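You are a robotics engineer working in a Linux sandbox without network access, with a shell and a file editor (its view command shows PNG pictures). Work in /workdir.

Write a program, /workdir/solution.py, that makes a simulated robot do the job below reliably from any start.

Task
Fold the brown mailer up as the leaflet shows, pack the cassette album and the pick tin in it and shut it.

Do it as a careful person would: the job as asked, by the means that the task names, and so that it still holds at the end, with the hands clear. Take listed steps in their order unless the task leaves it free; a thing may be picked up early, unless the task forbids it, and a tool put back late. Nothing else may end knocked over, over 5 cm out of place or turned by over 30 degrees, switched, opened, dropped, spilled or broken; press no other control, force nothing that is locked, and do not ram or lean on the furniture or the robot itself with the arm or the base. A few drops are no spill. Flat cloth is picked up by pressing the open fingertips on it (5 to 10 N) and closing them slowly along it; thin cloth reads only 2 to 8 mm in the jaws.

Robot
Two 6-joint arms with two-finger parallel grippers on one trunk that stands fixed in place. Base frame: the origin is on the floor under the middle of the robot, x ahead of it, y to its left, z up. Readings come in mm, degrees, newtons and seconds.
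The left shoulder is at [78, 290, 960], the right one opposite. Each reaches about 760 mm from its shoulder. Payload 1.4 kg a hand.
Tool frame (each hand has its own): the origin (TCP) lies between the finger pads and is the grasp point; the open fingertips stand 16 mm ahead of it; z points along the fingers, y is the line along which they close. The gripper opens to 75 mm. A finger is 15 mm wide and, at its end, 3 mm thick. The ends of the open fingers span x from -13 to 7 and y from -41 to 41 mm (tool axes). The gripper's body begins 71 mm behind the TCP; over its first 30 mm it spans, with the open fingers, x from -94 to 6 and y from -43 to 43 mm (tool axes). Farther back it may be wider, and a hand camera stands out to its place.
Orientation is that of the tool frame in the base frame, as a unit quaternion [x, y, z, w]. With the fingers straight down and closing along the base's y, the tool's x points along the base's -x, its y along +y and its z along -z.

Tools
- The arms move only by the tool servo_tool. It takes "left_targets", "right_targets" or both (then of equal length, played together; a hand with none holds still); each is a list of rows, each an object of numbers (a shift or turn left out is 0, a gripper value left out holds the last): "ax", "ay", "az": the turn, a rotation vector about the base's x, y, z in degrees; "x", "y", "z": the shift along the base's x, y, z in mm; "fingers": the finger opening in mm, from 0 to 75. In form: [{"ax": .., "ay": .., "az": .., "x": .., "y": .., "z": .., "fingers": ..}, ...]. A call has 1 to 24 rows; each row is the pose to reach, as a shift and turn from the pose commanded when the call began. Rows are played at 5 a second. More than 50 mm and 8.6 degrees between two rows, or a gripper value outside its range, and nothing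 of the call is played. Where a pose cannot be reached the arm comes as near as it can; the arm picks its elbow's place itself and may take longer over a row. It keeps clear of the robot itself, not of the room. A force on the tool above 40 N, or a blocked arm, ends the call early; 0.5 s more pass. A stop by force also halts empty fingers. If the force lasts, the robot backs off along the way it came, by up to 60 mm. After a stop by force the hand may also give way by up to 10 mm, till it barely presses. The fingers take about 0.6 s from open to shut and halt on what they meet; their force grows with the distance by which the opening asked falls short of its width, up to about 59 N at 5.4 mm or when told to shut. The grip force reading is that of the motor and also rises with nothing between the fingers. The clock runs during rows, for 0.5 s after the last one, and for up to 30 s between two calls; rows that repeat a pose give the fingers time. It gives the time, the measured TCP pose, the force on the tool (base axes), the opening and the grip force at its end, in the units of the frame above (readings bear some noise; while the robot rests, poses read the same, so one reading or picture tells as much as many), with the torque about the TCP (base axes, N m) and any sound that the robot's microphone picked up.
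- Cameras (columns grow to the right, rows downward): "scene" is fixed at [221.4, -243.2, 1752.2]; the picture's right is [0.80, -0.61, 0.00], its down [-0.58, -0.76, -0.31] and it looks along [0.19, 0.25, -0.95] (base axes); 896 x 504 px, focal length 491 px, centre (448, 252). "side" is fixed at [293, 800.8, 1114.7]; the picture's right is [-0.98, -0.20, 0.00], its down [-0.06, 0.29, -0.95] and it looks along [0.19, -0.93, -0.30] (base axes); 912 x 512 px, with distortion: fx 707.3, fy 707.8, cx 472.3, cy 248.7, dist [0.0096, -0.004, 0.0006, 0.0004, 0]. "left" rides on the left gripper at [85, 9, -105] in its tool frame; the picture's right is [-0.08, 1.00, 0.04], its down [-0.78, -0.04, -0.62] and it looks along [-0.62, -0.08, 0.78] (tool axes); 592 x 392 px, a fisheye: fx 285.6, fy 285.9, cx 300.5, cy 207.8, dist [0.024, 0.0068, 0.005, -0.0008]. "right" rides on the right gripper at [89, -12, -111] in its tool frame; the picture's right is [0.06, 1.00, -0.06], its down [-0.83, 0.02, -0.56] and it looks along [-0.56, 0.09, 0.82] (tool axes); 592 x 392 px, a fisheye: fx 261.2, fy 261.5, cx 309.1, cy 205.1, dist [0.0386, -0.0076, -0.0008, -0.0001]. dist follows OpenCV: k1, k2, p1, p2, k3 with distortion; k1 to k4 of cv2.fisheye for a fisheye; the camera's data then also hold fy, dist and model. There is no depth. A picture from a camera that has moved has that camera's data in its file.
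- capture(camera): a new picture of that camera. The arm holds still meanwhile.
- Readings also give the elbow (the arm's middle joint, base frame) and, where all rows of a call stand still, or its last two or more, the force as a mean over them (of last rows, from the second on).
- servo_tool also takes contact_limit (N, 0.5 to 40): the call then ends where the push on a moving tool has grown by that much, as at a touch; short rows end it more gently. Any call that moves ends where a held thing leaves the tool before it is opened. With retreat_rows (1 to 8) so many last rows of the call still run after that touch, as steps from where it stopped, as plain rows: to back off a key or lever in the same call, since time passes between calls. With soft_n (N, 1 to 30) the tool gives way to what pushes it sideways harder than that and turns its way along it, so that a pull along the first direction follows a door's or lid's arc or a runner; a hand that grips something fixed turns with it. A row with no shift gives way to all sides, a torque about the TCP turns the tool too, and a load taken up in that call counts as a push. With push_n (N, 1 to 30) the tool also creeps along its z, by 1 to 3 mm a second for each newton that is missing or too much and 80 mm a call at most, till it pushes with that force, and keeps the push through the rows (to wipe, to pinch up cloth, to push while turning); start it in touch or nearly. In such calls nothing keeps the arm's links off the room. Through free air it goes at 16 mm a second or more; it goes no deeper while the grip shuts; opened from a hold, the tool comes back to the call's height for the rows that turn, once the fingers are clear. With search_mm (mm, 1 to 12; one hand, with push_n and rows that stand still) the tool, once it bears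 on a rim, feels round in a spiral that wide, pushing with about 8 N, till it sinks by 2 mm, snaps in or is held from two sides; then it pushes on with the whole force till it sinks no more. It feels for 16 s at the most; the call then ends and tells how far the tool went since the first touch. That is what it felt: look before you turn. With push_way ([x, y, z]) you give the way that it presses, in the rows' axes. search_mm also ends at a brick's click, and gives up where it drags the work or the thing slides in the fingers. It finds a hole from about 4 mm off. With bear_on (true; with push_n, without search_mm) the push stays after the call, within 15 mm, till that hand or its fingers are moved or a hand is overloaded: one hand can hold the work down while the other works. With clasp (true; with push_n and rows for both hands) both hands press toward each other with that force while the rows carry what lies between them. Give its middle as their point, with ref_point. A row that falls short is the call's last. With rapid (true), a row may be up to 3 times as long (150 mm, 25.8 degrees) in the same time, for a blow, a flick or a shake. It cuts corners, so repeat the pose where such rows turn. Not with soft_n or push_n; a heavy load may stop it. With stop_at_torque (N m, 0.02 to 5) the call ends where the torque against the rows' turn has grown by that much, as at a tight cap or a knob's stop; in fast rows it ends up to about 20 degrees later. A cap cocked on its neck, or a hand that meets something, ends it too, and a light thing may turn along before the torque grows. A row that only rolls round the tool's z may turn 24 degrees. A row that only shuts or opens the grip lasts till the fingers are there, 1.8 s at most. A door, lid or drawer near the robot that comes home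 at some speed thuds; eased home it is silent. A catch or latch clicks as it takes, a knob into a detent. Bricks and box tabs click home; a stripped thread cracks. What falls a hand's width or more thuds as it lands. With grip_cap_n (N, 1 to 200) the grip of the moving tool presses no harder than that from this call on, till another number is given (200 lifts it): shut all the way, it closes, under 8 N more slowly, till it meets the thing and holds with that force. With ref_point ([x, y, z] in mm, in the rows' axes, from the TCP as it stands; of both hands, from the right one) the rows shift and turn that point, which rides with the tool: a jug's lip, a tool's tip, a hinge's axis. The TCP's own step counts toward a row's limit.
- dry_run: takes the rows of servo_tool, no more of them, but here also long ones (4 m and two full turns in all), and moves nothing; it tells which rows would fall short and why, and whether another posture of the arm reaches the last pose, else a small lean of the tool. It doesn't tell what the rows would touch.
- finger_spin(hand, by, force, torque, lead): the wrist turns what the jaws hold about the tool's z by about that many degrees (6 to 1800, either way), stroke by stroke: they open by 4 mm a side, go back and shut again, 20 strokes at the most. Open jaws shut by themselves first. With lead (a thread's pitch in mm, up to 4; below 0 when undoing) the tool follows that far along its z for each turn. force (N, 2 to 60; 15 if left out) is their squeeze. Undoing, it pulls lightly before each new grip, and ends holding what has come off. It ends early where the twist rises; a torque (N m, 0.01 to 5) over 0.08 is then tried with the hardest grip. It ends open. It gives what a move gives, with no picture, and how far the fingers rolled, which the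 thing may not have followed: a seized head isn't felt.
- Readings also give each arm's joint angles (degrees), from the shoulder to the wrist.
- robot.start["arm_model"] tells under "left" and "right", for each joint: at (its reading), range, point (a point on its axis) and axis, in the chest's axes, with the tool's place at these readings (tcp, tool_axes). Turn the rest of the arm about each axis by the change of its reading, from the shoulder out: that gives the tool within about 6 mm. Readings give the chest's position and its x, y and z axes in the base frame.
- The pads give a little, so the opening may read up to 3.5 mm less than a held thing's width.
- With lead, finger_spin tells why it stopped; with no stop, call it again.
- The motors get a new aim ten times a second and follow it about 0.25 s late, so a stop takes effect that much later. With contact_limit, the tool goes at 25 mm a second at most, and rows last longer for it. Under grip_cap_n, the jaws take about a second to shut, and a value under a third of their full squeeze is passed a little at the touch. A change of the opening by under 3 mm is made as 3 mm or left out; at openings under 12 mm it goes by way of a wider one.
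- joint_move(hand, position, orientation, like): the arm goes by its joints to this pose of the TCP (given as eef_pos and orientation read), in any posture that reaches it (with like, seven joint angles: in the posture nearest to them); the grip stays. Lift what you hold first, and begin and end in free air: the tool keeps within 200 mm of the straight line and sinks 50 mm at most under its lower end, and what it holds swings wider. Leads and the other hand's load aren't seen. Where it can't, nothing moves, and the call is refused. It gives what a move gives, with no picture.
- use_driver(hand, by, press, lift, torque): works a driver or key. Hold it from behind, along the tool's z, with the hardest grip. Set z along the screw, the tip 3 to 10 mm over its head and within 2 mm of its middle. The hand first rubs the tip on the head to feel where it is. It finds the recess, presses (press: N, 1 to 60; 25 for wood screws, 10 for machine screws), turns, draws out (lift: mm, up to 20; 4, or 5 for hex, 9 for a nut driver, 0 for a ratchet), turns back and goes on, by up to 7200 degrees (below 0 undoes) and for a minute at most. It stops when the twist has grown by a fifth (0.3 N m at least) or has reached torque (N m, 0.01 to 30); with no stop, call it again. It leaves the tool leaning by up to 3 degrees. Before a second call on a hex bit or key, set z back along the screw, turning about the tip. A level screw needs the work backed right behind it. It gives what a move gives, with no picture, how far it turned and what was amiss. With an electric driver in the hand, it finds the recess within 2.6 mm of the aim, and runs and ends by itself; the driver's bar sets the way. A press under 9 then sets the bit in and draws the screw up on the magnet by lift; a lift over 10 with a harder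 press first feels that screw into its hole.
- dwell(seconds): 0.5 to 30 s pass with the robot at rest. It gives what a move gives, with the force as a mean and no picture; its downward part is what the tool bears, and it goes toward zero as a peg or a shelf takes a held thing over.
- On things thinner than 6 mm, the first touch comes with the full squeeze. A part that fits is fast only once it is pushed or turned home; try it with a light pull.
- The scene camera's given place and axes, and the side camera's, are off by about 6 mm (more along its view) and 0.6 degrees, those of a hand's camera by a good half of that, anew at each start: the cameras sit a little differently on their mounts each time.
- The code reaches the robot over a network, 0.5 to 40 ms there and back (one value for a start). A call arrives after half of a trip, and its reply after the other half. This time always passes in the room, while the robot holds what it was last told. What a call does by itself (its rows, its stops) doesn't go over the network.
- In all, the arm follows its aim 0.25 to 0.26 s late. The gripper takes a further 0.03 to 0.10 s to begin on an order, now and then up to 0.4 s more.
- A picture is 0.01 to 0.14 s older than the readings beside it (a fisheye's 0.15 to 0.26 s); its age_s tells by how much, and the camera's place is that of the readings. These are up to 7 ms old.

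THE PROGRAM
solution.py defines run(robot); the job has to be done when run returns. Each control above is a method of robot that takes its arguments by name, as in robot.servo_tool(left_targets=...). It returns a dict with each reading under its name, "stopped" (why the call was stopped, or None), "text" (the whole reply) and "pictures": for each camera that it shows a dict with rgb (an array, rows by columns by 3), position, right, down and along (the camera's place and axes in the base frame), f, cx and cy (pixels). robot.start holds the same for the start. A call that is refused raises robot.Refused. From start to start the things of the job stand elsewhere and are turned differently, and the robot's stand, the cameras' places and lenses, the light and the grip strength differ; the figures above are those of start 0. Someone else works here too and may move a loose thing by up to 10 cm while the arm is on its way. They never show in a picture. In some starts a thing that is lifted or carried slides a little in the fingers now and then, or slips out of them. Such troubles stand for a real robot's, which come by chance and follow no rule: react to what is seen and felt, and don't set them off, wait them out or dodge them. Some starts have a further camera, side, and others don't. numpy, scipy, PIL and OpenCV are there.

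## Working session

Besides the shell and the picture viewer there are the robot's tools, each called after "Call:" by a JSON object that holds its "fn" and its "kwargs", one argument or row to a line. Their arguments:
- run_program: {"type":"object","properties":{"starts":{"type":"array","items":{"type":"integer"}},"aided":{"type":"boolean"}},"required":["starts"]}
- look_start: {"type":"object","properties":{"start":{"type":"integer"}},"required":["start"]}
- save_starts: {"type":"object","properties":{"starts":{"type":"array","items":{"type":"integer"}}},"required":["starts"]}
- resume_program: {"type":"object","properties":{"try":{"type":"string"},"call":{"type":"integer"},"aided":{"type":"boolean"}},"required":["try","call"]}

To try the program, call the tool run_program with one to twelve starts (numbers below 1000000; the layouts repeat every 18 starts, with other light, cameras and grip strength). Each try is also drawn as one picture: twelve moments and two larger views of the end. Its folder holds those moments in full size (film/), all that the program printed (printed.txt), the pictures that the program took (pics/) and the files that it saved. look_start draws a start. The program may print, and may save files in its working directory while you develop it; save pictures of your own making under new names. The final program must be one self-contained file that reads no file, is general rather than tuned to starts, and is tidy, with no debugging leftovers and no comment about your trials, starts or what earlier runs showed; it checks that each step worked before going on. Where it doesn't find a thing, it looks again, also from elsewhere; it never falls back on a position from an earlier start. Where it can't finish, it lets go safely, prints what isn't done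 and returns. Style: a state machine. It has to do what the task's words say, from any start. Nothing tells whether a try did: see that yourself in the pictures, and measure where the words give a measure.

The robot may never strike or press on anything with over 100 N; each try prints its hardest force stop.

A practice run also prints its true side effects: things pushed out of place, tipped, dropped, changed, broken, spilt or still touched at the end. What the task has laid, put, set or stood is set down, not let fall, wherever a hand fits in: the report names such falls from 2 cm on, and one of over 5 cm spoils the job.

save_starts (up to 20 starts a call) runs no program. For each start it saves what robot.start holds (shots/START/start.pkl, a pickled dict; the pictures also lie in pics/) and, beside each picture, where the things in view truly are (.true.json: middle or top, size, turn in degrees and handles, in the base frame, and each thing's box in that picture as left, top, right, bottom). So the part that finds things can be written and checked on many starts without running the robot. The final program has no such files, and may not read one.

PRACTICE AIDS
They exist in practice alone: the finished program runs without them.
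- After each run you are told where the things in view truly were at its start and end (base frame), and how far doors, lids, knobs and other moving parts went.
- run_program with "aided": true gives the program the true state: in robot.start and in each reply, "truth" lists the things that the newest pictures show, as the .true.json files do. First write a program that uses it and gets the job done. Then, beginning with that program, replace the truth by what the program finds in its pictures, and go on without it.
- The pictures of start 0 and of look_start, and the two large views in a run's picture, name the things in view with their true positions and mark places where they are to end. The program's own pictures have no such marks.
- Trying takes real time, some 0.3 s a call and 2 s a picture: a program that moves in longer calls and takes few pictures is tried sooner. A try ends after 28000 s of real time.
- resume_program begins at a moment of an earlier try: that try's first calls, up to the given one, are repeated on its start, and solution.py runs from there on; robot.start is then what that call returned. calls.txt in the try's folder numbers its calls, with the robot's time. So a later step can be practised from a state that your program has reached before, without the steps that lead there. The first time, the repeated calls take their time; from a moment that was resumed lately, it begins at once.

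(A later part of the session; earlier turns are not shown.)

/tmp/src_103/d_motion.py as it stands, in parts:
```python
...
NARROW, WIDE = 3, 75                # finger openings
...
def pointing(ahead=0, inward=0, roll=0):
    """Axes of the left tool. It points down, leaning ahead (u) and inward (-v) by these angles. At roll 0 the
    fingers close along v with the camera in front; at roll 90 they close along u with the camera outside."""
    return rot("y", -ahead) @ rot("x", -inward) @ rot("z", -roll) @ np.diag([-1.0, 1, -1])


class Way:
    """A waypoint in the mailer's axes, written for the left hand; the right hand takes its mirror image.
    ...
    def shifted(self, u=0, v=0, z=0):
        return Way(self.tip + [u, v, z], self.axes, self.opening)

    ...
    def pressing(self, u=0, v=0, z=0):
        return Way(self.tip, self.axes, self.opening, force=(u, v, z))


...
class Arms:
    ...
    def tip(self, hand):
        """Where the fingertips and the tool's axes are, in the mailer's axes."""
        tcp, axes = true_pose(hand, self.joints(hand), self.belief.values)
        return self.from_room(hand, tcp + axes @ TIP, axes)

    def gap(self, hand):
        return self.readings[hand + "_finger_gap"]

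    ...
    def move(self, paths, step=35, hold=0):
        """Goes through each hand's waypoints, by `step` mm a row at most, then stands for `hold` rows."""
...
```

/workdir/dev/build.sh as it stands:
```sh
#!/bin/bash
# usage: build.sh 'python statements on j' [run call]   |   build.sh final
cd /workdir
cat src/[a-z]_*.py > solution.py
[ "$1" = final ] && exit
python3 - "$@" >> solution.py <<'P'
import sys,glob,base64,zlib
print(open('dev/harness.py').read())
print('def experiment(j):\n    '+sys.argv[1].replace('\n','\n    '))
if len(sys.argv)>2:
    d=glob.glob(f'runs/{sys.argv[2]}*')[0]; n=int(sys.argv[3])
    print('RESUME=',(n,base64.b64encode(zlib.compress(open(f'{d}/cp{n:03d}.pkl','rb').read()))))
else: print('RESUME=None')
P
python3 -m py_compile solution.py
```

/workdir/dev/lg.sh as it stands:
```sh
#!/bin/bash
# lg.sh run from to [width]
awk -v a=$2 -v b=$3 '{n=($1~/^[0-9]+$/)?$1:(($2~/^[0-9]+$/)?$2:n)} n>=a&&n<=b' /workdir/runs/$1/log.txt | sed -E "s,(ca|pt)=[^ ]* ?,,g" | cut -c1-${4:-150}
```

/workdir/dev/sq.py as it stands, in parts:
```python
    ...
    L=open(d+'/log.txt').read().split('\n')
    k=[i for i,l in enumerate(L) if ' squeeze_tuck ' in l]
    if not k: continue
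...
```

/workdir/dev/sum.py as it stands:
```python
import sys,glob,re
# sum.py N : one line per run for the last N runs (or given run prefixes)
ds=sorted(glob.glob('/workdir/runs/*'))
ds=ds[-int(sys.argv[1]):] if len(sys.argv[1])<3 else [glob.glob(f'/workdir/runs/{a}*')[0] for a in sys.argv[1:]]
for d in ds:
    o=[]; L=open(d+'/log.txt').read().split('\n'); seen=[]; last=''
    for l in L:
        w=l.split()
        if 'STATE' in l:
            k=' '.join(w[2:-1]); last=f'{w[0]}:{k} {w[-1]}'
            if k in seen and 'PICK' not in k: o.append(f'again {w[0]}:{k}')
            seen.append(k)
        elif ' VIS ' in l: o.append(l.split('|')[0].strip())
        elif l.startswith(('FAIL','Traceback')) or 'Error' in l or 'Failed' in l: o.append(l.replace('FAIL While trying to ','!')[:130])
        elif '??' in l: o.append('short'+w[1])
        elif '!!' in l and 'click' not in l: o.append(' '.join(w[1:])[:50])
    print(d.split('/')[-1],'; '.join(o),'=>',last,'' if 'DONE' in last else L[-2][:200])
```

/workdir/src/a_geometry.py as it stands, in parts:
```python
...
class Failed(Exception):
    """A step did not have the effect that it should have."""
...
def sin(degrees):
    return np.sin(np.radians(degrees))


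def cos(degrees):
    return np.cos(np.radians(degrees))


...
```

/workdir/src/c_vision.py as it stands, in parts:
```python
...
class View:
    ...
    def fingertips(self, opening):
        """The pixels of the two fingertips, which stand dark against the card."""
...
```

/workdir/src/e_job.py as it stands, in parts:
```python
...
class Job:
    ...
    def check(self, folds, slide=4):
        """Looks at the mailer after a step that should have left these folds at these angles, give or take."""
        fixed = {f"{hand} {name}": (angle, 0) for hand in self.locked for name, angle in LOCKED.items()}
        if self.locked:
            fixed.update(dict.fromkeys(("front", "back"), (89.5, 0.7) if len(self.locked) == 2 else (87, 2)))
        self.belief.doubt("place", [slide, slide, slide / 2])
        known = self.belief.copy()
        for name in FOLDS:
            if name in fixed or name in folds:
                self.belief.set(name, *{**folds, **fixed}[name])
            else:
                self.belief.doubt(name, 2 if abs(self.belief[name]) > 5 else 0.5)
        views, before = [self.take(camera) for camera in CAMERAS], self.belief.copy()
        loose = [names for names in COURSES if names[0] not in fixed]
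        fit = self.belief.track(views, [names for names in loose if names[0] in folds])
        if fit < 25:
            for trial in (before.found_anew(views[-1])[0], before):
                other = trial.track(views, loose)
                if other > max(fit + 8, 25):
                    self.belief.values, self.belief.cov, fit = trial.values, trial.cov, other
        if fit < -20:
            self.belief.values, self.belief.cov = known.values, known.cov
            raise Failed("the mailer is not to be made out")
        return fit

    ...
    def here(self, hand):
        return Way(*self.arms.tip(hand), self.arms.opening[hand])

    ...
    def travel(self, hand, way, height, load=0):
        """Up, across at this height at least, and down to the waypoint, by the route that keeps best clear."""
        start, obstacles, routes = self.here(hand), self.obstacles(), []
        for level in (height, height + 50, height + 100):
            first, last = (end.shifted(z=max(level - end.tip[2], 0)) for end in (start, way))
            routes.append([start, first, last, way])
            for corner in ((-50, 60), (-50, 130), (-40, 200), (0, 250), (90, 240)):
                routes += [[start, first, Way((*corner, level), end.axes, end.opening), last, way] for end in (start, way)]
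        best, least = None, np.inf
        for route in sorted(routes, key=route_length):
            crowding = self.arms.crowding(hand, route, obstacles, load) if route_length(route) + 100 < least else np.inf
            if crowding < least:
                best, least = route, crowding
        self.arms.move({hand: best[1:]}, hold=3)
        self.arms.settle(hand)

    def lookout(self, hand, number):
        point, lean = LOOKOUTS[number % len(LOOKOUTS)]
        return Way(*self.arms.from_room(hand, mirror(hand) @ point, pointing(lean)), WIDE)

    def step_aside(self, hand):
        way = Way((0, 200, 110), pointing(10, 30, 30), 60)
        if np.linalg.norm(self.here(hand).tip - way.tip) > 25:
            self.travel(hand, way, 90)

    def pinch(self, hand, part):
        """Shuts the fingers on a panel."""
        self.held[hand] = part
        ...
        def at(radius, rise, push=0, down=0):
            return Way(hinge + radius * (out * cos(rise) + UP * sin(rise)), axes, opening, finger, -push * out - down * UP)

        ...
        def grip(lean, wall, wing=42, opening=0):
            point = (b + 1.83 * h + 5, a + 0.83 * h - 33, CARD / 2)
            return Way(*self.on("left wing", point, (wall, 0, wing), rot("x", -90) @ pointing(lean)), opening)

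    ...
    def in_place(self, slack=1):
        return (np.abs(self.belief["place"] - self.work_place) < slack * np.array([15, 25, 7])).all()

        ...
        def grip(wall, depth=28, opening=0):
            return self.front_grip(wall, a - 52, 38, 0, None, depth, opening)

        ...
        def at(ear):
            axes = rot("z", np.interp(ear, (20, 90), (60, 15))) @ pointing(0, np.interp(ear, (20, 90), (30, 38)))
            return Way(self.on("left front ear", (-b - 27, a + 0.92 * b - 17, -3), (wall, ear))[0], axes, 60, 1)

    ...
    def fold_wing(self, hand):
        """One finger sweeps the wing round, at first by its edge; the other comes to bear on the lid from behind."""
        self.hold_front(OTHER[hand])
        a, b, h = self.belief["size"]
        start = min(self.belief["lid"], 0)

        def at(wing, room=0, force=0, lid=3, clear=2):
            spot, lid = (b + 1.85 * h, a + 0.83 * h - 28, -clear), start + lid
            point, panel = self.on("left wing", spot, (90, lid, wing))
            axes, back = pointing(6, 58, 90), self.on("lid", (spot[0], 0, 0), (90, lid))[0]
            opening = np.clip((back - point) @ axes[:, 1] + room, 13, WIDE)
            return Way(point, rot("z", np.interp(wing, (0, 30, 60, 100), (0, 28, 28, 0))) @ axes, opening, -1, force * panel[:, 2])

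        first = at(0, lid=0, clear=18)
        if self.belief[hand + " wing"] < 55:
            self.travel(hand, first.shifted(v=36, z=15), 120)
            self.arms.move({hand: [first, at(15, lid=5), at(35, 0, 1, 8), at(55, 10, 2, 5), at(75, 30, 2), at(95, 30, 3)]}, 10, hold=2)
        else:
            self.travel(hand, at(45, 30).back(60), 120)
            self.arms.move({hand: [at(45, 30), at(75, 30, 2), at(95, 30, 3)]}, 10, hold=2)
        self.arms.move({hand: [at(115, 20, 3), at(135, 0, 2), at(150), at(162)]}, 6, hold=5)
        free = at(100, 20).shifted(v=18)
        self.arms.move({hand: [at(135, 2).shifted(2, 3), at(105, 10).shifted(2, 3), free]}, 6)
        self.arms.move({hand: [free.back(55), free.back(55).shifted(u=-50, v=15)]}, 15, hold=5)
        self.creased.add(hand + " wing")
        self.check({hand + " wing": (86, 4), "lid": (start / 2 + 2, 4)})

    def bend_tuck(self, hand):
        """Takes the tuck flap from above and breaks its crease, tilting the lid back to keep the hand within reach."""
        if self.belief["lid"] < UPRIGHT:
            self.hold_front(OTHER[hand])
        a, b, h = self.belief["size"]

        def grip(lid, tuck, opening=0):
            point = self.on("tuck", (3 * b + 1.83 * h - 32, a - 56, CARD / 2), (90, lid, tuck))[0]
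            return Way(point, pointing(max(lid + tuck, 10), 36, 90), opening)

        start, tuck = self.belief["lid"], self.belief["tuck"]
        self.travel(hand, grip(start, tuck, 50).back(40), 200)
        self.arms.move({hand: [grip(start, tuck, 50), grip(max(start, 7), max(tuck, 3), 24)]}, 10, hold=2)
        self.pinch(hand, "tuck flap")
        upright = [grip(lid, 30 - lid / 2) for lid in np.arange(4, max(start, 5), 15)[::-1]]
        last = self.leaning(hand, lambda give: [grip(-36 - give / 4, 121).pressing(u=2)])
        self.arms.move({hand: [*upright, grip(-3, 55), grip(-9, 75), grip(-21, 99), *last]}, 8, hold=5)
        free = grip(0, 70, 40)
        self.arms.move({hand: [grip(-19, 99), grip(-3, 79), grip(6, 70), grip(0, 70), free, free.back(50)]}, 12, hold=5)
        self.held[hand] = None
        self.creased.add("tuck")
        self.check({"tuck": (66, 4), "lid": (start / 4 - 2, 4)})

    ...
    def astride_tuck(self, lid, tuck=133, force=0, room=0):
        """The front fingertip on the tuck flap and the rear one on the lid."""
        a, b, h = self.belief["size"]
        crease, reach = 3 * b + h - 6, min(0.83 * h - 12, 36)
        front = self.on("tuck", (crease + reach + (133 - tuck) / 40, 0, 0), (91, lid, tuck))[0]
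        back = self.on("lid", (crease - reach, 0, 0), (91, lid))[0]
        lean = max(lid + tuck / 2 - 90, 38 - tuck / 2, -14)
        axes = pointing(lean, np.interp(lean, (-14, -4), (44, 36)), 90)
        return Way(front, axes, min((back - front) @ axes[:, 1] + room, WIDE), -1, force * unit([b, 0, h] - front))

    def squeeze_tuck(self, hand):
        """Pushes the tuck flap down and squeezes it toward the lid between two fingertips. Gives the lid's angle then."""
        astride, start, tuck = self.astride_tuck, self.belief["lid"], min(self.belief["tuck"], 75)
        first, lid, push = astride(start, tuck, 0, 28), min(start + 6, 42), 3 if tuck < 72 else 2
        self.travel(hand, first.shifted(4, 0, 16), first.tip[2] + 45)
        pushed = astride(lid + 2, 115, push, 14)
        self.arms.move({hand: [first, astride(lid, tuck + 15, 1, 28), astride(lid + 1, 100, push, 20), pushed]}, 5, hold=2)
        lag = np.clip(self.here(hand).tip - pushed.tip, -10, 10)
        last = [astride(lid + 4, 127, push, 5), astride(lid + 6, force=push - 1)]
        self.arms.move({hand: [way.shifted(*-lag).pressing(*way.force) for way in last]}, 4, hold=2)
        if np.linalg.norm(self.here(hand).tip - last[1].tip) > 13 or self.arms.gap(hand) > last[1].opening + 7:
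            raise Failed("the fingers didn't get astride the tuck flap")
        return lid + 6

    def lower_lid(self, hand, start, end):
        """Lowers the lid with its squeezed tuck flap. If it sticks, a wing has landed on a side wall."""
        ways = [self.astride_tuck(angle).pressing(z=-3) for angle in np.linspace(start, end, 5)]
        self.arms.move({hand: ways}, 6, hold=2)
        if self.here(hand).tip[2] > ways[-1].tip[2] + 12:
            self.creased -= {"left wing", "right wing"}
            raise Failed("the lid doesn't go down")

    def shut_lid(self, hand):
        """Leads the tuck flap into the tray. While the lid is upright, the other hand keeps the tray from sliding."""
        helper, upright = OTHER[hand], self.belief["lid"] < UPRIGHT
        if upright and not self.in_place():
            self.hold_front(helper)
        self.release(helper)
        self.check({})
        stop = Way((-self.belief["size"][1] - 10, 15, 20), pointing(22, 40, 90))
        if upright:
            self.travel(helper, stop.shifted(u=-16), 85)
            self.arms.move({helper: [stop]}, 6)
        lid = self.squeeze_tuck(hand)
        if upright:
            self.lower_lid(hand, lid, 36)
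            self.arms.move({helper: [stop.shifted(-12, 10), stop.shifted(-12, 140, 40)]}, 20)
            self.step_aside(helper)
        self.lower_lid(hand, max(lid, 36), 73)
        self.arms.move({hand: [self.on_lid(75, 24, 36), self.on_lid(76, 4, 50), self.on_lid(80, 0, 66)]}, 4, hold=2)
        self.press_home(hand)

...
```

View /workdir/v/a.png

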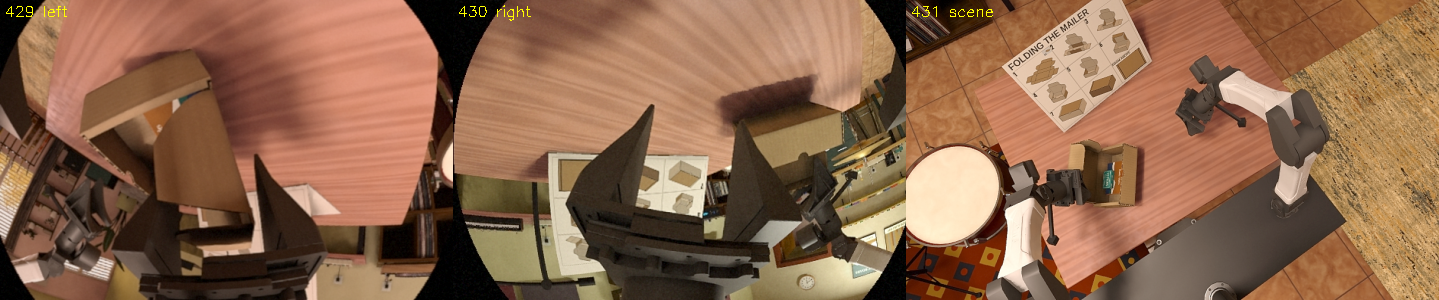

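```bash
cd /workdir && rm -rf /tmp/src_108 && cp -r src /tmp/src_108 && python3 - <<'P'
from dev.ed import *
rep('min(0.83 * h - 12, 36)','min(0.83 * h - 14, 35)')
rep('for level in (height, height + 50, height + 100):','for level in (height, height + 50, max(height + 100, start.tip[2] + 50)):')
sub('step_aside','''
    def step_aside(self, hand):
        astray = self.belief["front"] > 33 and not self.in_place(3)
        way = self.lookout(hand, 0) if astray else Way((0, 200, 110), pointing(10, 30, 30), 60)
        if np.linalg.norm(self.here(hand).tip - way.tip) > 25:
            self.travel(hand, way, 90)
''')
rep('''        self.arms.move({hand: [at(115, 20, 3), at(135, 0, 2), at(150), at(162)]}, 6, hold=5)
        free = at(100, 20).shifted(v=18)
''','''        last, free = at(162), at(100, 20).shifted(v=18)
        self.arms.move({hand: [at(115, 20, 3), at(135, 0, 2), at(150), Way(last.tip, last.axes, 20)]}, 6)
        self.arms.grip(hand, 12.5)
        folded = np.linalg.norm(self.here(hand).tip - last.tip) < 12
''')
rep('''        self.creased.add(hand + " wing")
        self.check({hand + " wing": (86, 4), "lid": (start / 2 + 2, 4)})
''','''        if folded:
            self.creased.add(hand + " wing")
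        self.check({hand + " wing": (86, 4) if folded else (55, 20), "lid": (start / 2 + 2, 4)})
''')
rep('self.check({"tuck": (66, 4), "lid": (start / 4 - 2, 4)})','self.check({"tuck": (63, 3), "lid": (start / 4 - 5, 3)})')
sub('squeeze_tuck','''
    def squeeze_tuck(self, hand):
        """Pushes the tuck flap down and squeezes it toward the lid between two fingertips. Gives the lid's angle then."""
        astride, start, tuck = self.astride_tuck, self.belief["lid"] - 2, min(self.belief["tuck"], 75)
        first, lid = astride(start, tuck, 0, 28), min(start + 5, 42)
        self.travel(hand, first.shifted(4, 0, 16), first.tip[2] + 45)
        pushed = astride(lid + 1, 115, 2.5, 14)
        self.arms.move({hand: [first, astride(lid, tuck + 15, 1, 28), astride(lid, 100, 2.5, 20), pushed]}, 5, hold=2)
        lag = np.clip(self.here(hand).tip - pushed.tip, -10, 10)
        last = [way.shifted(*-lag).pressing(*way.force) for way in (astride(lid + 3, 127, 2.5, 5), astride(lid + 5, force=2))]
        self.arms.move({hand: last}, 4, hold=2)
        if np.linalg.norm(self.here(hand).tip - last[1].tip) > 14 or self.arms.gap(hand) > last[1].opening + 5:
            self.leave_lid(hand, lid)
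            raise Failed("the fingers didn't get astride the tuck flap")
        return lid + 5

    def leave_lid(self, hand, lid):
        """Takes the lid back to this angle, and lets it and its tuck flap spring up."""
        way = self.astride_tuck(lid)
        wide = Way(way.tip, pointing(0, 36, 90), WIDE)
        self.arms.move({hand: [way, wide.shifted(z=30), wide.shifted(z=90)]}, 8, hold=5)
''')
sub('lower_lid','''
    def lower_lid(self, hand, start, end):
        """Lowers the lid with its squeezed tuck flap. If it sticks, a wing has landed on a side wall."""
        if start >= end:
            return
        ways = [self.astride_tuck(angle).pressing(z=-3) for angle in np.linspace(start, end, 4)]
        self.arms.move({hand: ways}, 6, hold=2)
        if (self.here(hand).tip - ways[-1].tip) @ (cos(end), 0, sin(end)) > 15:
            self.creased -= {"left wing", "right wing"}
            self.leave_lid(hand, 0)
            raise Failed("the lid doesn't go down")
''')
rep('''        self.lower_lid(hand, max(lid, 36), 73)
''','''        self.lower_lid(hand, max(lid, 36), 46)
        self.lower_lid(hand, 46, 73)
''')
rep('''fixed.update(dict.fromkeys(("front", "back"), (89.5, 0.7) if len(self.locked) == 2 else (87, 2)))''',
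'''fixed.update({"front": (89.3, 0.7), "back": (90.5, 0.5)} if len(self.locked) == 2 else {"front": (87, 2), "back": (87, 2)})''')
P
dev/build.sh 'j.run()' 108_start23 324
```

```text
(no output)
```

Call:
{"fn": "resume_program", "kwargs": {
  "try": "108_start23",
  "call": 324,
  "aided": true
}}

```text
start 23: the program ran to its end; ended at 866 s after 76 calls; force stops 0; side effects: none; picture: runs/109_start23/film.png
truly, at the start (base frame, mm): brown mailer middle [297.0, -27.0, 747.0], turned -103.0 degrees; cassette album middle [426.0, 261.0, 780.0], turned -85.0 degrees; brown mailer inside top [301.0, -28.0, 749.0], turned -103.0 degrees; pick tin middle [357.0, -467.0, 754.0], turned -48.0 degrees; brown mailer right outer wall middle [269.0, -148.0, 747.0], turned to 0.0 degrees (shut 90.0, open 0.0); brown mailer right wall top middle [263.0, -178.0, 747.0], turned to 0.0 degrees (shut 90.0, open 0.0); brown mailer right inner wall middle [256.0, -207.0, 747.0], turned to 0.0 degrees (shut 90.0, open 0.0); brown mailer right back ear middle [358.0, -166.0, 747.0], turned to 0.0 degrees (shut 90.0, open 0.0); brown mailer right front ear middle [182.0, -126.0, 747.0], turned to -0.0 degrees (shut 90.0, open 0.0); brown mailer back wall middle [386.0, -47.0, 747.0], turned to -0.0 degrees (shut 90.0, open 0.0); brown mailer right lid wing middle [452.0, -170.0, 747.0], turned to 0.0 degrees (shut 90.0, open 0.0); brown mailer front wall middle [207.0, -7.0, 747.0], turned to 0.0 degrees (shut 90.0, open 0.0); brown mailer lid middle [474.0, -66.0, 747.0], turned to -0.0 degrees (shut 90.0, open 0.0); brown mailer left inner wall middle [337.0, 154.0, 747.0], turned to 0.0 degrees (shut 90.0, open 0.0); brown mailer left outer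 wall middle [324.0, 95.0, 747.0], turned to 0.0 degrees (shut 90.0, open 0.0); brown mailer left back ear middle [412.0, 73.0, 747.0], turned to 0.0 degrees (shut 90.0, open 0.0)
truly, at the end (base frame, mm): brown mailer middle [423.0, 2.0, 747.0], turned -90.0 degrees; cassette album middle [449.0, 2.0, 758.0], turned -91.0 degrees; brown mailer inside top [428.0, 2.0, 749.0], turned -90.0 degrees; pick tin middle [437.0, 3.0, 775.0], turned 1.0 degrees; brown mailer right wall top middle [424.0, -93.0, 802.0], turned to 80.2 degrees (shut 90.0, open 0.0); brown mailer right front ear middle [387.0, -93.0, 773.0], turned to 89.6 degrees (shut 90.0, open 0.0); brown mailer left wall top middle [422.0, 96.0, 802.0], turned to 79.7 degrees (shut 90.0, open 0.0); brown mailer left front ear middle [386.0, 96.0, 773.0], turned to 89.6 degrees (shut 90.0, open 0.0); brown mailer right outer wall middle [424.0, -96.0, 774.0], turned to 89.6 degrees (shut 90.0, open 0.0); brown mailer left outer wall middle [422.0, 100.0, 774.0], turned to 89.6 degrees (shut 90.0, open 0.0); brown mailer right inner wall middle [424.0, -89.0, 776.0], turned to 98.9 degrees (shut 90.0, open 0.0); brown mailer left inner wall middle [422.0, 92.0, 776.0], turned to 99.5 degrees (shut 90.0, open 0.0); brown mailer right lid wing middle [424.0, -85.0, 779.0], turned to 88.9 degrees (shut 90.0, open 0.0); brown mailer left lid wing middle [422.0, 88.0, 779.0], turned to 88.9 degrees (shut 90.0, open 0.0); brown mailer left back ear middle [458.0, 96.0, 772.0], turned to 89.6 degrees (shut 90.0, open 0.0); brown mailer right back ear middle [459.0, -92.0, 772.0], turned to 89.6 degrees (shut 90.0, open 0.0)
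truly, parts that move: brown mailer right outer wall turns from 90 (shut) to 0 (open) degrees: 0 at the start, 0 to 91.1 on the way, 89.6 at the end; brown mailer right wall top turns from 90 (shut) to 0 (open) degrees: 0 at the start, 0 to 100 on the way, 80.2 at the end; brown mailer right inner wall turns from 90 (shut) to 0 (open) degrees: 0 at the start, -2.8 to 110.1 on the way, 98.9 at the end; brown mailer right back ear turns from 90 (shut) to 0 (open) degrees: 0 at the start, -17.1 to 153.8 on the way, 89.6 at the end; brown mailer right front ear turns from 90 (shut) to 0 (open) degrees: -0 at the start, -27.9 to 152.8 on the way, 89.6 at the end; brown mailer back wall turns from 90 (shut) to 0 (open) degrees: -0 at the start, -0 to 142.4 on the way, 91.3 at the end; brown mailer right lid wing turns from 90 (shut) to 0 (open) degrees: 0 at the start, -2.5 to 163.2 on the way, 88.9 at the end; brown mailer front wall turns from 90 (shut) to 0 (open) degrees: 0 at the start, 0 to 146.5 on the way, 89.1 at the end
```

```bash
cd /workdir && dev/lg.sh $(ls runs | tail -1) 324 440 130; python3 -m dev.sq 109
```

```text
324 STATE FOLD_WING right t=705
325 travel r(1 198 109) g60 e(1 -2 -1) F(0 0 0)  bm=[418,1,747]-91/0 row=90 rwt=80 riw=99 rbe=90 rfe=90 B=89 rlw=12 F=90 L=-1 liw=
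326 travel l(-66 43 68) g37 e(-1 -1 0) F(0 0 1)  
327 hold_front l(-65 48 28) g37 e(0 4 0) F(0 0 1)  
329 hold_front l(-66 49 26) g2 e(-1 4 -2) F(1 1 12)  bm=[417,1,747]-91/0 F=89
332 SEE 46 e(1 -2 1)  | F:89 |  1s
333 travel r(94 153 120) g13 e(2 2 1) F(-2 -1 0)  
334 fold_wing r(64 86 107) g61 e(0 -3 1) F(-2 4 0)  bm=[420,3,747]-89/0 rlw=96 L=1
335 fold_wing r(57 62 101) g19 e(0 3 -3) F(-3 4 0)  bm=[420,4,747]-89/0 rlw=147 L=4
337 fold_wing r(61 102 107) g51 e(2 0 2) F(0 -1 0)  rlw=88 L=0
338 fold_wing r(4 162 135) g51 e(-2 -1 1) F(2 0 0)  B=90
341 SEE 40 e(1 -6 0)  | rlw:83 L:1 |  3s
341 STATE FOLD_WING left t=737
342 let_go l(-65 52 28) g2 e(1 0 2) F(0 -2 1)  bm=[419,3,747]-89/0 
344 let_go l(-64 89 71) g32 e(2 2 1) F(1 0 -1)  
345 travel l(2 201 112) g60 e(2 1 2) F(-1 0 0)  
346 travel r(-68 43 68) g36 e(-2 -2 0) F(0 0 1)  
347 hold_front r(-65 48 28) g36 e(0 3 0) F(0 0 1)  
349 hold_front r(-66 48 26) g2 e(-1 3 -1) F(0 0 12)  bm=[420,3,747]-89/0 F=90
352 SEE 48 e(1 -3 0)  | F:89 |  1s
353 travel l(90 151 118) g13 e(-1 0 -2) F(-1 0 0)  
354 fold_wing l(68 89 106) g61 e(4 0 0) F(-1 4 0)  bm=[422,1,747]-91/0 F=89 L=1 llw=93
355 fold_wing l(60 63 101) g19 e(3 3 -2) F(-3 4 1)  bm=[423,1,747]-91/0 L=3 llw=148
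357 fold_wing l(60 102 105) g51 e(2 0 0) F(-1 0 0)  L=1 llw=86
358 fold_wing l(6 163 132) g51 e(0 0 -2) F(2 0 0)  B=91 rlw=87
361 SEE 41 e(0 -2 0)  | llw:86 L:1 |  3s
361 STATE BEND_TUCK left t=773
362 travel l(58 61 234) g51 e(3 -3 2) F(-1 1 0)  bm=[422,1,747]-91/0
363 bend_tuck l(42 43 195) g24 e(-4 3 -3) F(1 0 0)  L=5
366 bend_tuck l(118 44 165) g2 e(0 4 6) F(-3 2 3)  B=85 L=-26 T=117
367 bend_tuck l(6 73 200) g40 e(-2 3 -1) F(1 -1 -1)  bm=[422,1,747]-90/0 B=91 L=-4 T=63
370 SEE 35 e(0 0 -1)  | T:64 L:-3 |  3s
370 STATE SHUT_LID left t=795
371 let_go r(-64 54 28) g2 e(2 0 2) F(1 0 3)  bm=[421,1,747]-90/0
373 let_go r(-62 88 71) g32 e(2 1 0) F(0 0 -1)  
374 travel r(2 202 110) g60 e(2 2 0) F(-2 0 0)  
377 SEE 55 e(1 -2 -1)  |  |  1s
378 travel r(-93 14 18) g4 e(-2 -1 -2) F(0 0 0)  
379 shut_lid r(-71 14 22) g4 e(3 -1 2) F(-1 0 1)  
380 travel l(70 4 213) g49 e(-3 4 -4) F(3 -1 1)  
381 squeeze_tuck l(54 0 165) g50 e(0 0 4) F(-2 1 2)  L=-2 T=111
382 squeeze_tuck l(43 -3 154) g27 e(0 -3 5) F(2 1 5)  bm=[421,2,747]-90/0 L=6 T=137
383 lower_lid l(-6 -2 130) g27 e(-1 -2 3) F(1 0 4)  L=36 T=134
384 shut_lid r(-82 156 62) g4 e(5 1 2) F(1 -1 -1)  
385 travel r(3 200 112) g60 e(3 0 2) F(-2 0 0)  
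386 lower_lid l(-19 -2 115) g27 e(-4 -2 1) F(0 0 4)  L=47 llw=87 T=133
387 lower_lid l(-40 0 65) g27 e(-7 0 -7) F(-1 0 3)  rlw=88 L=79 llw=88 T=131
388 shut_lid l(-52 -1 72) g66 e(5 -1 1) F(0 1 2)  bm=[426,1,747]-89/0 L=80 T=98
389 press_home l(-59 2 52) g66 e(-1 2 0) F(-2 2 10)  bm=[423,2,747]-90/0 rlw=89 L=91 llw=89 T=89
390 press_home l(-56 -2 62) g66 e(3 -2 3) F(1 0 -1)  
391 unpin l(-50 -6 127) g66 e(5 -4 5) F(0 0 -1)  
392 travel l(2 199 113) g60 e(2 -1 3) F(-2 0 0)  
396 SEE 64 e(-2 -2 0)  | L:90 T:92 |  3s
398 STATE DONE t=853
399 travel l(-144 421 187) g75 e(-1 1 0) F(-1 0 -1)  
400 travel r(-139 421 188) g73 e(-2 2 1) F(-1 0 -1)  
OK The mailer is folded, packed and shut.
END bm=[423,2,747]-90/0 row=90 rwt=80 riw=99 rbe=90 rfe=90 B=91 rlw=89 F=89 L=91 liw=100 low=90 lbe=90 lwt=80 lfe=90 llw=89 T=89 l
109_start23 h55 bel B90.8 L-3.0 T63 true B90.7 L-3.6 T63 | r39/46 L-2 T111 r31/46 L6 T137
```

```bash
cd /workdir && dev/build.sh 'j.run()' 108_start35 403
```

```text
(no output)
```

Call:
{"fn": "resume_program", "kwargs": {
  "try": "108_start35",
  "call": 403,
  "aided": true
}}

```text
start 35: the program ran to its end; ended at 926 s after 30 calls; force stops 0; side effects: none; picture: runs/110_start35/film.png
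truly, at the start (base frame, mm): brown mailer middle [342.0, -113.0, 746.0], turned -89.0 degrees; cassette album middle [436.0, 191.0, 781.0], turned -86.0 degrees; brown mailer inside top [346.0, -113.0, 747.0], turned -89.0 degrees; pick tin middle [390.0, -486.0, 752.0], turned -106.0 degrees; brown mailer right inner wall middle [345.0, -304.0, 746.0], turned to 0.0 degrees (shut 90.0, open 0.0); brown mailer right wall top middle [344.0, -271.0, 746.0], turned to 0.0 degrees (shut 90.0, open 0.0); brown mailer right front ear middle [253.0, -232.0, 746.0], turned to -0.0 degrees (shut 90.0, open 0.0); brown mailer left inner wall middle [340.0, 78.0, 746.0], turned to 0.0 degrees (shut 90.0, open 0.0); brown mailer right outer wall middle [344.0, -238.0, 746.0], turned to -0.0 degrees (shut 90.0, open 0.0); snare drum first tension screw middle [525.0, 606.0, 708.0], turned to -0.0 degrees (shut 0.0, open 360.0); brown mailer left wall top middle [340.0, 45.0, 746.0], turned to 0.0 degrees (shut 90.0, open 0.0); snare drum second tension screw middle [618.0, 430.0, 708.0], turned to -0.0 degrees (shut 0.0, open 360.0); brown mailer left outer wall middle [340.0, 11.0, 746.0], turned to -0.0 degrees (shut 90.0, open 0.0); brown mailer right back ear middle [434.0, -230.0, 746.0], turned to 0.0 degrees (shut 90.0, open 0.0); brown mailer left front ear middle [250.0, 3.0, 746.0], turned to -0.0 degrees (shut 90.0, open 0.0); hi-hat stand top cymbal middle [242.0, 817.0, 866.0], slid to -0.0 (shut 0.0, open 28.0)
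truly, at the end (base frame, mm): brown mailer middle [404.0, -14.0, 746.0], turned -88.0 degrees; cassette album middle [418.0, -17.0, 756.0], turned -89.0 degrees; brown mailer inside top [408.0, -14.0, 747.0], turned -88.0 degrees; pick tin middle [434.0, -11.0, 772.0], turned 94.0 degrees; brown mailer right wall top middle [407.0, -105.0, 807.0], turned to 80.7 degrees (shut 90.0, open 0.0); brown mailer right front ear middle [372.0, -106.0, 775.0], turned to 89.5 degrees (shut 90.0, open 0.0); brown mailer right outer wall middle [407.0, -108.0, 776.0], turned to 89.6 degrees (shut 90.0, open 0.0); brown mailer right inner wall middle [407.0, -101.0, 778.0], turned to 98.6 degrees (shut 90.0, open 0.0); brown mailer right lid wing middle [406.0, -97.0, 782.0], turned to 89.0 degrees (shut 90.0, open 0.0); snare drum first tension screw middle [525.0, 606.0, 708.0], turned to -0.0 degrees (shut 0.0, open 360.0); brown mailer left wall top middle [401.0, 77.0, 807.0], turned to 80.3 degrees (shut 90.0, open 0.0); brown mailer right back ear middle [440.0, -104.0, 774.0], turned to 89.6 degrees (shut 90.0, open 0.0); brown mailer left front ear middle [367.0, 76.0, 775.0], turned to 89.5 degrees (shut 90.0, open 0.0); brown mailer left outer wall middle [401.0, 80.0, 776.0], turned to 89.6 degrees (shut 90.0, open 0.0); hi-hat stand top cymbal middle [242.0, 817.0, 866.0], slid to -0.0 (shut 0.0, open 28.0); brown mailer left inner wall middle [401.0, 73.0, 778.0], turned to 99.0 degrees (shut 90.0, open 0.0)
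truly, parts that move: brown mailer right inner wall turns from 90 (shut) to 0 (open) degrees: 0 at the start, -3.5 to 109.3 on the way, 98.6 at the end; brown mailer right wall top turns from 90 (shut) to 0 (open) degrees: 0 at the start, 0 to 105.2 on the way, 80.7 at the end; brown mailer right front ear turns from 90 (shut) to 0 (open) degrees: -0 at the start, -32.5 to 158.5 on the way, 89.5 at the end; brown mailer left inner wall turns from 90 (shut) to 0 (open) degrees: 0 at the start, -3.2 to 108.1 on the way, 99 at the end; brown mailer right outer wall turns from 90 (shut) to 0 (open) degrees: -0 at the start, -0 to 90.6 on the way, 89.6 at the end; snare drum first tension screw turns from 0 (shut) to 360 (open) degrees: -0 at the start, -0 to -0 on the way, -0 at the end; brown mailer left wall top turns from 90 (shut) to 0 (open) degrees: 0 at the start, 0 to 100.8 on the way, 80.3 at the end; snare drum second tension screw turns from 0 (shut) to 360 (open) degrees: -0 at the start, -0 to -0 on the way, -0 at the end
```

```bash
cd /workdir && dev/lg.sh $(ls runs | tail -1) 412 530 130; python3 dev/sum.py 1
```

```text
412 shut_lid r(-66 14 20) g4 e(6 -1 0) F(-2 1 1)  bm=[416,-18,746]-90/0 
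413 travel l(63 1 214) g52 e(-1 1 -5) F(2 -1 1)  
414 squeeze_tuck l(46 1 160) g53 e(-1 1 2) F(0 0 2)  bm=[416,-19,746]-90/0 L=1 T=113
415 squeeze_tuck l(40 -1 150) g30 e(3 0 3) F(1 0 3)  bm=[415,-18,746]-90/0 F=90 L=5 T=137
416 lower_lid l(9 -1 133) g30 e(12 -1 8) F(3 1 7)  bm=[413,-17,746]-89/0 rlw=78 L=23 T=141
417 shut_lid r(-77 154 64) g4 e(7 -1 4) F(0 -1 0)  rlw=79 L=24
418 travel r(6 199 111) g60 e(6 -1 1) F(-2 0 0)  rlw=80
419 lower_lid l(-13 -1 115) g30 e(0 -1 1) F(1 -1 3)  bm=[411,-17,746]-89/0 rwt=81 rlw=88 llw=88 L=43 T=139
420 lower_lid l(-33 1 69) g30 e(-5 1 -5) F(0 -1 3)  bm=[409,-16,746]-89/0 rlw=89 llw=89 L=76 T=137
421 shut_lid l(-48 1 77) g66 e(6 1 0) F(0 0 2)  bm=[409,-17,746]-88/0 L=78 T=100
422 press_home l(-57 3 57) g66 e(-1 3 -1) F(0 1 9)  bm=[404,-14,746]-88/0 F=89 L=91 T=89
423 press_home l(-53 0 69) g66 e(2 0 3) F(0 0 -1)  
424 unpin l(-49 -3 133) g66 e(4 -2 5) F(-1 0 -1)  
425 travel l(1 202 111) g60 e(1 2 1) F(-2 0 0)  
429 VIS 59 e(2 -1 -1) rlw:75/89 | L:89 T:89 |  3s
431 STATE DONE t=912
432 travel l(-108 439 189) g73 e(-2 2 2) F(-1 0 -1)  
433 travel r(-130 403 187) g73 e(-6 0 0) F(-1 0 -1)  
OK The mailer is folded, packed and shut.
END bm=[404,-14,746]-88/0 riw=99 rwt=81 rfe=90 liw=99 row=90 lwt=80 low=90 rbe=90 lfe=90 F=89 rlw=89 B=91 lbe=90 llw=89 L=91 T=89
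110_start35 429 VIS 59 e(2 -1 -1) rlw:75/89 => 431:DONE t=912 
```

```bash
cd /workdir && dev/build.sh '
_ll=j.lower_lid; N=[0]
def ll(hand,a,b):
    _ll(hand,a,b)
    if b==36 and not N[0]:
        N[0]=1; j.arms.move({"right":[j.here("right").shifted(-12,10),j.here("right").shifted(-12,140,40)]}); j.step_aside("right"); j.creased -= {"left wing", "right wing"}; j.leave_lid(hand,0); raise Failed("forced")
j.lower_lid=ll
j.run()' 108_start35 403
```

```text
(no output)
```

Call:
{"fn": "resume_program", "kwargs": {
  "try": "108_start35",
  "call": 403,
  "aided": true
}}

```text
start 35: the program crashed; ended at 858 s after 1 calls; force stops 0; side effects: order front is still touched; picture: runs/111_start35/film.png
truly, at the start (base frame, mm): brown mailer middle [342.0, -113.0, 746.0], turned -89.0 degrees; cassette album middle [436.0, 191.0, 781.0], turned -86.0 degrees; brown mailer inside top [346.0, -113.0, 747.0], turned -89.0 degrees; pick tin middle [390.0, -486.0, 752.0], turned -106.0 degrees; brown mailer right inner wall middle [345.0, -304.0, 746.0], turned to 0.0 degrees (shut 90.0, open 0.0); brown mailer right wall top middle [344.0, -271.0, 746.0], turned to 0.0 degrees (shut 90.0, open 0.0); brown mailer right front ear middle [253.0, -232.0, 746.0], turned to -0.0 degrees (shut 90.0, open 0.0); brown mailer left inner wall middle [340.0, 78.0, 746.0], turned to 0.0 degrees (shut 90.0, open 0.0); brown mailer right outer wall middle [344.0, -238.0, 746.0], turned to -0.0 degrees (shut 90.0, open 0.0); snare drum first tension screw middle [525.0, 606.0, 708.0], turned to -0.0 degrees (shut 0.0, open 360.0); brown mailer left wall top middle [340.0, 45.0, 746.0], turned to 0.0 degrees (shut 90.0, open 0.0); snare drum second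 tension screw middle [618.0, 430.0, 708.0], turned to -0.0 degrees (shut 0.0, open 360.0); brown mailer left outer wall middle [340.0, 11.0, 746.0], turned to -0.0 degrees (shut 90.0, open 0.0); brown mailer right back ear middle [434.0, -230.0, 746.0], turned to 0.0 degrees (shut 90.0, open 0.0); brown mailer left front ear middle [250.0, 3.0, 746.0], turned to -0.0 degrees (shut 90.0, open 0.0); hi-hat stand top cymbal middle [242.0, 817.0, 866.0], slid to -0.0 (shut 0.0, open 28.0)
truly, at the end (base frame, mm): brown mailer middle [413.0, -19.0, 746.0], turned -90.0 degrees; cassette album middle [426.0, -21.0, 756.0], turned -91.0 degrees; brown mailer inside top [417.0, -19.0, 747.0], turned -90.0 degrees; pick tin middle [443.0, -15.0, 772.0], turned 92.0 degrees; brown mailer front wall middle [351.0, -19.0, 776.0], turned to 89.0 degrees (shut 90.0, open 0.0); brown mailer right inner wall middle [414.0, -106.0, 778.0], turned to 99.2 degrees (shut 90.0, open 0.0); brown mailer right wall top middle [414.0, -110.0, 807.0], turned to 80.0 degrees (shut 90.0, open 0.0); brown mailer right outer wall middle [414.0, -113.0, 776.0], turned to 89.6 degrees (shut 90.0, open 0.0); brown mailer tuck flap middle [453.0, -19.0, 939.0], turned to 62.2 degrees (shut 90.0, open 0.0); brown mailer left lid wing middle [452.0, 65.0, 868.0], turned to 86.4 degrees (shut 90.0, open 0.0); brown mailer right lid wing middle [454.0, -107.0, 868.0], turned to 76.0 degrees (shut 90.0, open 0.0); brown mailer back wall middle [474.0, -19.0, 776.0], turned to 90.9 degrees (shut 90.0, open 0.0); brown mailer lid middle [475.0, -19.0, 866.0], turned to -2.6 degrees (shut 90.0, open 0.0); brown mailer left wall top middle [413.0, 72.0, 807.0], turned to 80.3 degrees (shut 90.0, open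 0.0); brown mailer left inner wall middle [413.0, 68.0, 778.0], turned to 99.0 degrees (shut 90.0, open 0.0); brown mailer left outer wall middle [413.0, 75.0, 776.0], turned to 89.6 degrees (shut 90.0, open 0.0)
truly, parts that move: brown mailer right inner wall turns from 90 (shut) to 0 (open) degrees: 0 at the start, 0 to 99.2 on the way, 99.2 at the end; brown mailer right wall top turns from 90 (shut) to 0 (open) degrees: 0 at the start, 0 to 80 on the way, 80 at the end; brown mailer right front ear turns from 90 (shut) to 0 (open) degrees: -0 at the start, -0 to -0 on the way, -0 at the end; brown mailer left inner wall turns from 90 (shut) to 0 (open) degrees: 0 at the start, 0 to 99 on the way, 99 at the end; brown mailer right outer wall turns from 90 (shut) to 0 (open) degrees: -0 at the start, -0 to 89.6 on the way, 89.6 at the end; snare drum first tension screw turns from 0 (shut) to 360 (open) degrees: -0 at the start, -0 to -0 on the way, -0 at the end; brown mailer left wall top turns from 90 (shut) to 0 (open) degrees: 0 at the start, 0 to 80.3 on the way, 80.3 at the end; snare drum second tension screw turns from 0 (shut) to 360 (open) degrees: -0 at the start, -0 to -0 on the way, -0 at the end
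Traceback (most recent call last):
  File "solution.py", line 1943, in run
    try: experiment(j)
         ~~~~~~~~~~^^^
  File "solution.py", line 1957, in experiment
    j.run()
    ~~~~~^^
  File "solution.py", line 1808, in run
    state, arguments = self.next_state()
                       ~~~~~~~~~~~~~~~^^
  File "solution.py", line 1924, in _n
    r=_ns(s); log(s.robot.n,'STATE',r[0].name,*r[1],f"t={s.arms.readings['t']:.0f}"); checkpoint()
                                                                                      ~~~~~~~~~~^^
  File "solution.py", line 1931, in checkpoint
    pickle.dump(st,open(f'cp{j.robot.n:03d}.pkl','wb'))
    ~~~~~~~~~~~^^^^^^^^^^^^^^^^^^^^^^^^^^^^^^^^^^^^^^^^
AttributeError: Can't get local object 'experiment.<locals>.ll'

During handling of the above exception, another exception occurred:

Traceback (most recent call last):
  File "solution.py", line 1946, in run
    import traceback; log(' | '.join(l.strip()[:150] for l in traceback.format_exc().split('\n')[-9:] if not l.startswith('    '))); snap('side' if 'side' in robot.start['pictures'] else 'scene')
                                                                                                                                     ~~~~^^^^^^^^^^^^^^^^^^^^^^^^^^^^^^^^^^^^^^^^^^^^^^^^^^^^^^^^^^
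  File "solution.py", line 1934, in snap
    log(_JOB.robot.n,'snap',cams,_JOB.robot.news()); checkpoint()
                                                     ~~~~~~~~~~^^
  File "solution.py", line 1931, in checkpoint
    pickle.dump(st,open(f'cp{j.robot.n:03d}.pkl','wb'))
    ~~~~~~~~~~~^^^^^^^^^^^^^^^^^^^^^^^^^^^^^^^^^^^^^^^^
AttributeError: Can't get local object 'experiment.<locals>.ll'
```

```bash
cd /workdir && dev/lg.sh $(ls runs | tail -1) 416 560 120 | grep -v "travel\|hold_front"; python3 dev/sum.py 1
```

```text
111_start35 File "solution.py", line 1924, in _n | File "solution.py", line 1931, in checkpoint | AttributeError: Can't get local object 'expe => 403:SHUT_LID left t=858 404 snap ('scene',) bm=[413,-19,746]-90/0 ca=[426,-21,756]-91/90 pt=[443,-15,772]92/0 riw=99 rwt=80 rfe=90 liw=99 row=90 lwt=80 low=90 rbe=90 lfe=90 F=89 rlw=76 B=91 lbe=90 llw=86 L=-3 T=62
```

```bash
cd /workdir && dev/build.sh '
_ll=Job.lower_lid; N=[0]
def ll(j,hand,a,b):
    _ll(j,hand,a,b)
    if b==36 and not N[0]:
        N[0]=1; j.arms.move({"right":[j.here("right").shifted(-12,10),j.here("right").shifted(-12,140,40)]}); j.step_aside("right"); j.creased -= {"left wing", "right wing"}; j.leave_lid(hand,0); raise Failed("forced")
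Job.lower_lid=ll
j.run()' 108_start35 403
```

```text
(no output)
```

Call:
{"fn": "resume_program", "kwargs": {
  "try": "108_start35",
  "call": 403,
  "aided": true
}}

```text
start 35: the program ran to its end; ended at 1055 s after 98 calls; force stops 0; side effects: none; picture: runs/112_start35/film.png
truly, at the start (base frame, mm): brown mailer middle [342.0, -113.0, 746.0], turned -89.0 degrees; cassette album middle [436.0, 191.0, 781.0], turned -86.0 degrees; brown mailer inside top [346.0, -113.0, 747.0], turned -89.0 degrees; pick tin middle [390.0, -486.0, 752.0], turned -106.0 degrees; brown mailer right inner wall middle [345.0, -304.0, 746.0], turned to 0.0 degrees (shut 90.0, open 0.0); brown mailer right wall top middle [344.0, -271.0, 746.0], turned to 0.0 degrees (shut 90.0, open 0.0); brown mailer right front ear middle [253.0, -232.0, 746.0], turned to -0.0 degrees (shut 90.0, open 0.0); brown mailer left inner wall middle [340.0, 78.0, 746.0], turned to 0.0 degrees (shut 90.0, open 0.0); brown mailer right outer wall middle [344.0, -238.0, 746.0], turned to -0.0 degrees (shut 90.0, open 0.0); snare drum first tension screw middle [525.0, 606.0, 708.0], turned to -0.0 degrees (shut 0.0, open 360.0); brown mailer left wall top middle [340.0, 45.0, 746.0], turned to 0.0 degrees (shut 90.0, open 0.0); snare drum second tension screw middle [618.0, 430.0, 708.0], turned to -0.0 degrees (shut 0.0, open 360.0); brown mailer left outer wall middle [340.0, 11.0, 746.0], turned to -0.0 degrees (shut 90.0, open 0.0); brown mailer right back ear middle [434.0, -230.0, 746.0], turned to 0.0 degrees (shut 90.0, open 0.0); brown mailer left front ear middle [250.0, 3.0, 746.0], turned to -0.0 degrees (shut 90.0, open 0.0); hi-hat stand top cymbal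 middle [242.0, 817.0, 866.0], slid to -0.0 (shut 0.0, open 28.0)
truly, at the end (base frame, mm): pick tin middle [446.0, -17.0, 772.0], turned 97.0 degrees; brown mailer right wall top middle [423.0, -113.0, 807.0], turned to 80.6 degrees (shut 90.0, open 0.0); brown mailer right outer wall middle [423.0, -117.0, 776.0], turned to 89.6 degrees (shut 90.0, open 0.0); brown mailer right inner wall middle [422.0, -109.0, 778.0], turned to 98.6 degrees (shut 90.0, open 0.0); brown mailer right lid wing middle [422.0, -105.0, 782.0], turned to 89.0 degrees (shut 90.0, open 0.0); snare drum first tension screw middle [525.0, 606.0, 708.0], turned to -0.0 degrees (shut 0.0, open 360.0); brown mailer left wall top middle [407.0, 68.0, 807.0], turned to 80.4 degrees (shut 90.0, open 0.0); snare drum second tension screw middle [618.0, 430.0, 708.0], turned to -0.0 degrees (shut 0.0, open 360.0); brown mailer left outer wall middle [406.0, 71.0, 776.0], turned to 89.6 degrees (shut 90.0, open 0.0); hi-hat stand top cymbal middle [242.0, 817.0, 866.0], slid to -0.0 (shut 0.0, open 28.0); brown mailer left inner wall middle [407.0, 64.0, 778.0], turned to 98.9 degrees (shut 90.0, open 0.0); brown mailer left lid wing middle [407.0, 60.0, 782.0], turned to 89.7 degrees (shut 90.0, open 0.0); brown mailer front wall middle [353.0, -28.0, 776.0], turned to 89.3 degrees (shut 90.0, open 0.0); brown mailer tuck flap middle [356.0, -28.0, 775.0], turned to 88.7 degrees (shut 90.0, open 0.0); brown mailer lid middle [415.0, -23.0, 804.0], turned to 90.9 degrees (shut 90.0, open 0.0)
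truly, parts that move: brown mailer right inner wall turns from 90 (shut) to 0 (open) degrees: 0 at the start, 0 to 99.2 on the way, 98.6 at the end; brown mailer right wall top turns from 90 (shut) to 0 (open) degrees: 0 at the start, 0 to 80.6 on the way, 80.6 at the end; brown mailer right front ear turns from 90 (shut) to 0 (open) degrees: -0 at the start, -0 to 89.5 on the way, 89.5 at the end; brown mailer left inner wall turns from 90 (shut) to 0 (open) degrees: 0 at the start, 0 to 99 on the way, 98.9 at the end; brown mailer right outer wall turns from 90 (shut) to 0 (open) degrees: -0 at the start, -0 to 89.6 on the way, 89.6 at the end; snare drum first tension screw turns from 0 (shut) to 360 (open) degrees: -0 at the start, -0 to -0 on the way, -0 at the end; brown mailer left wall top turns from 90 (shut) to 0 (open) degrees: 0 at the start, 0 to 80.4 on the way, 80.4 at the end; snare drum second tension screw turns from 0 (shut) to 360 (open) degrees: -0 at the start, -0 to -0 on the way, -0 at the end
```

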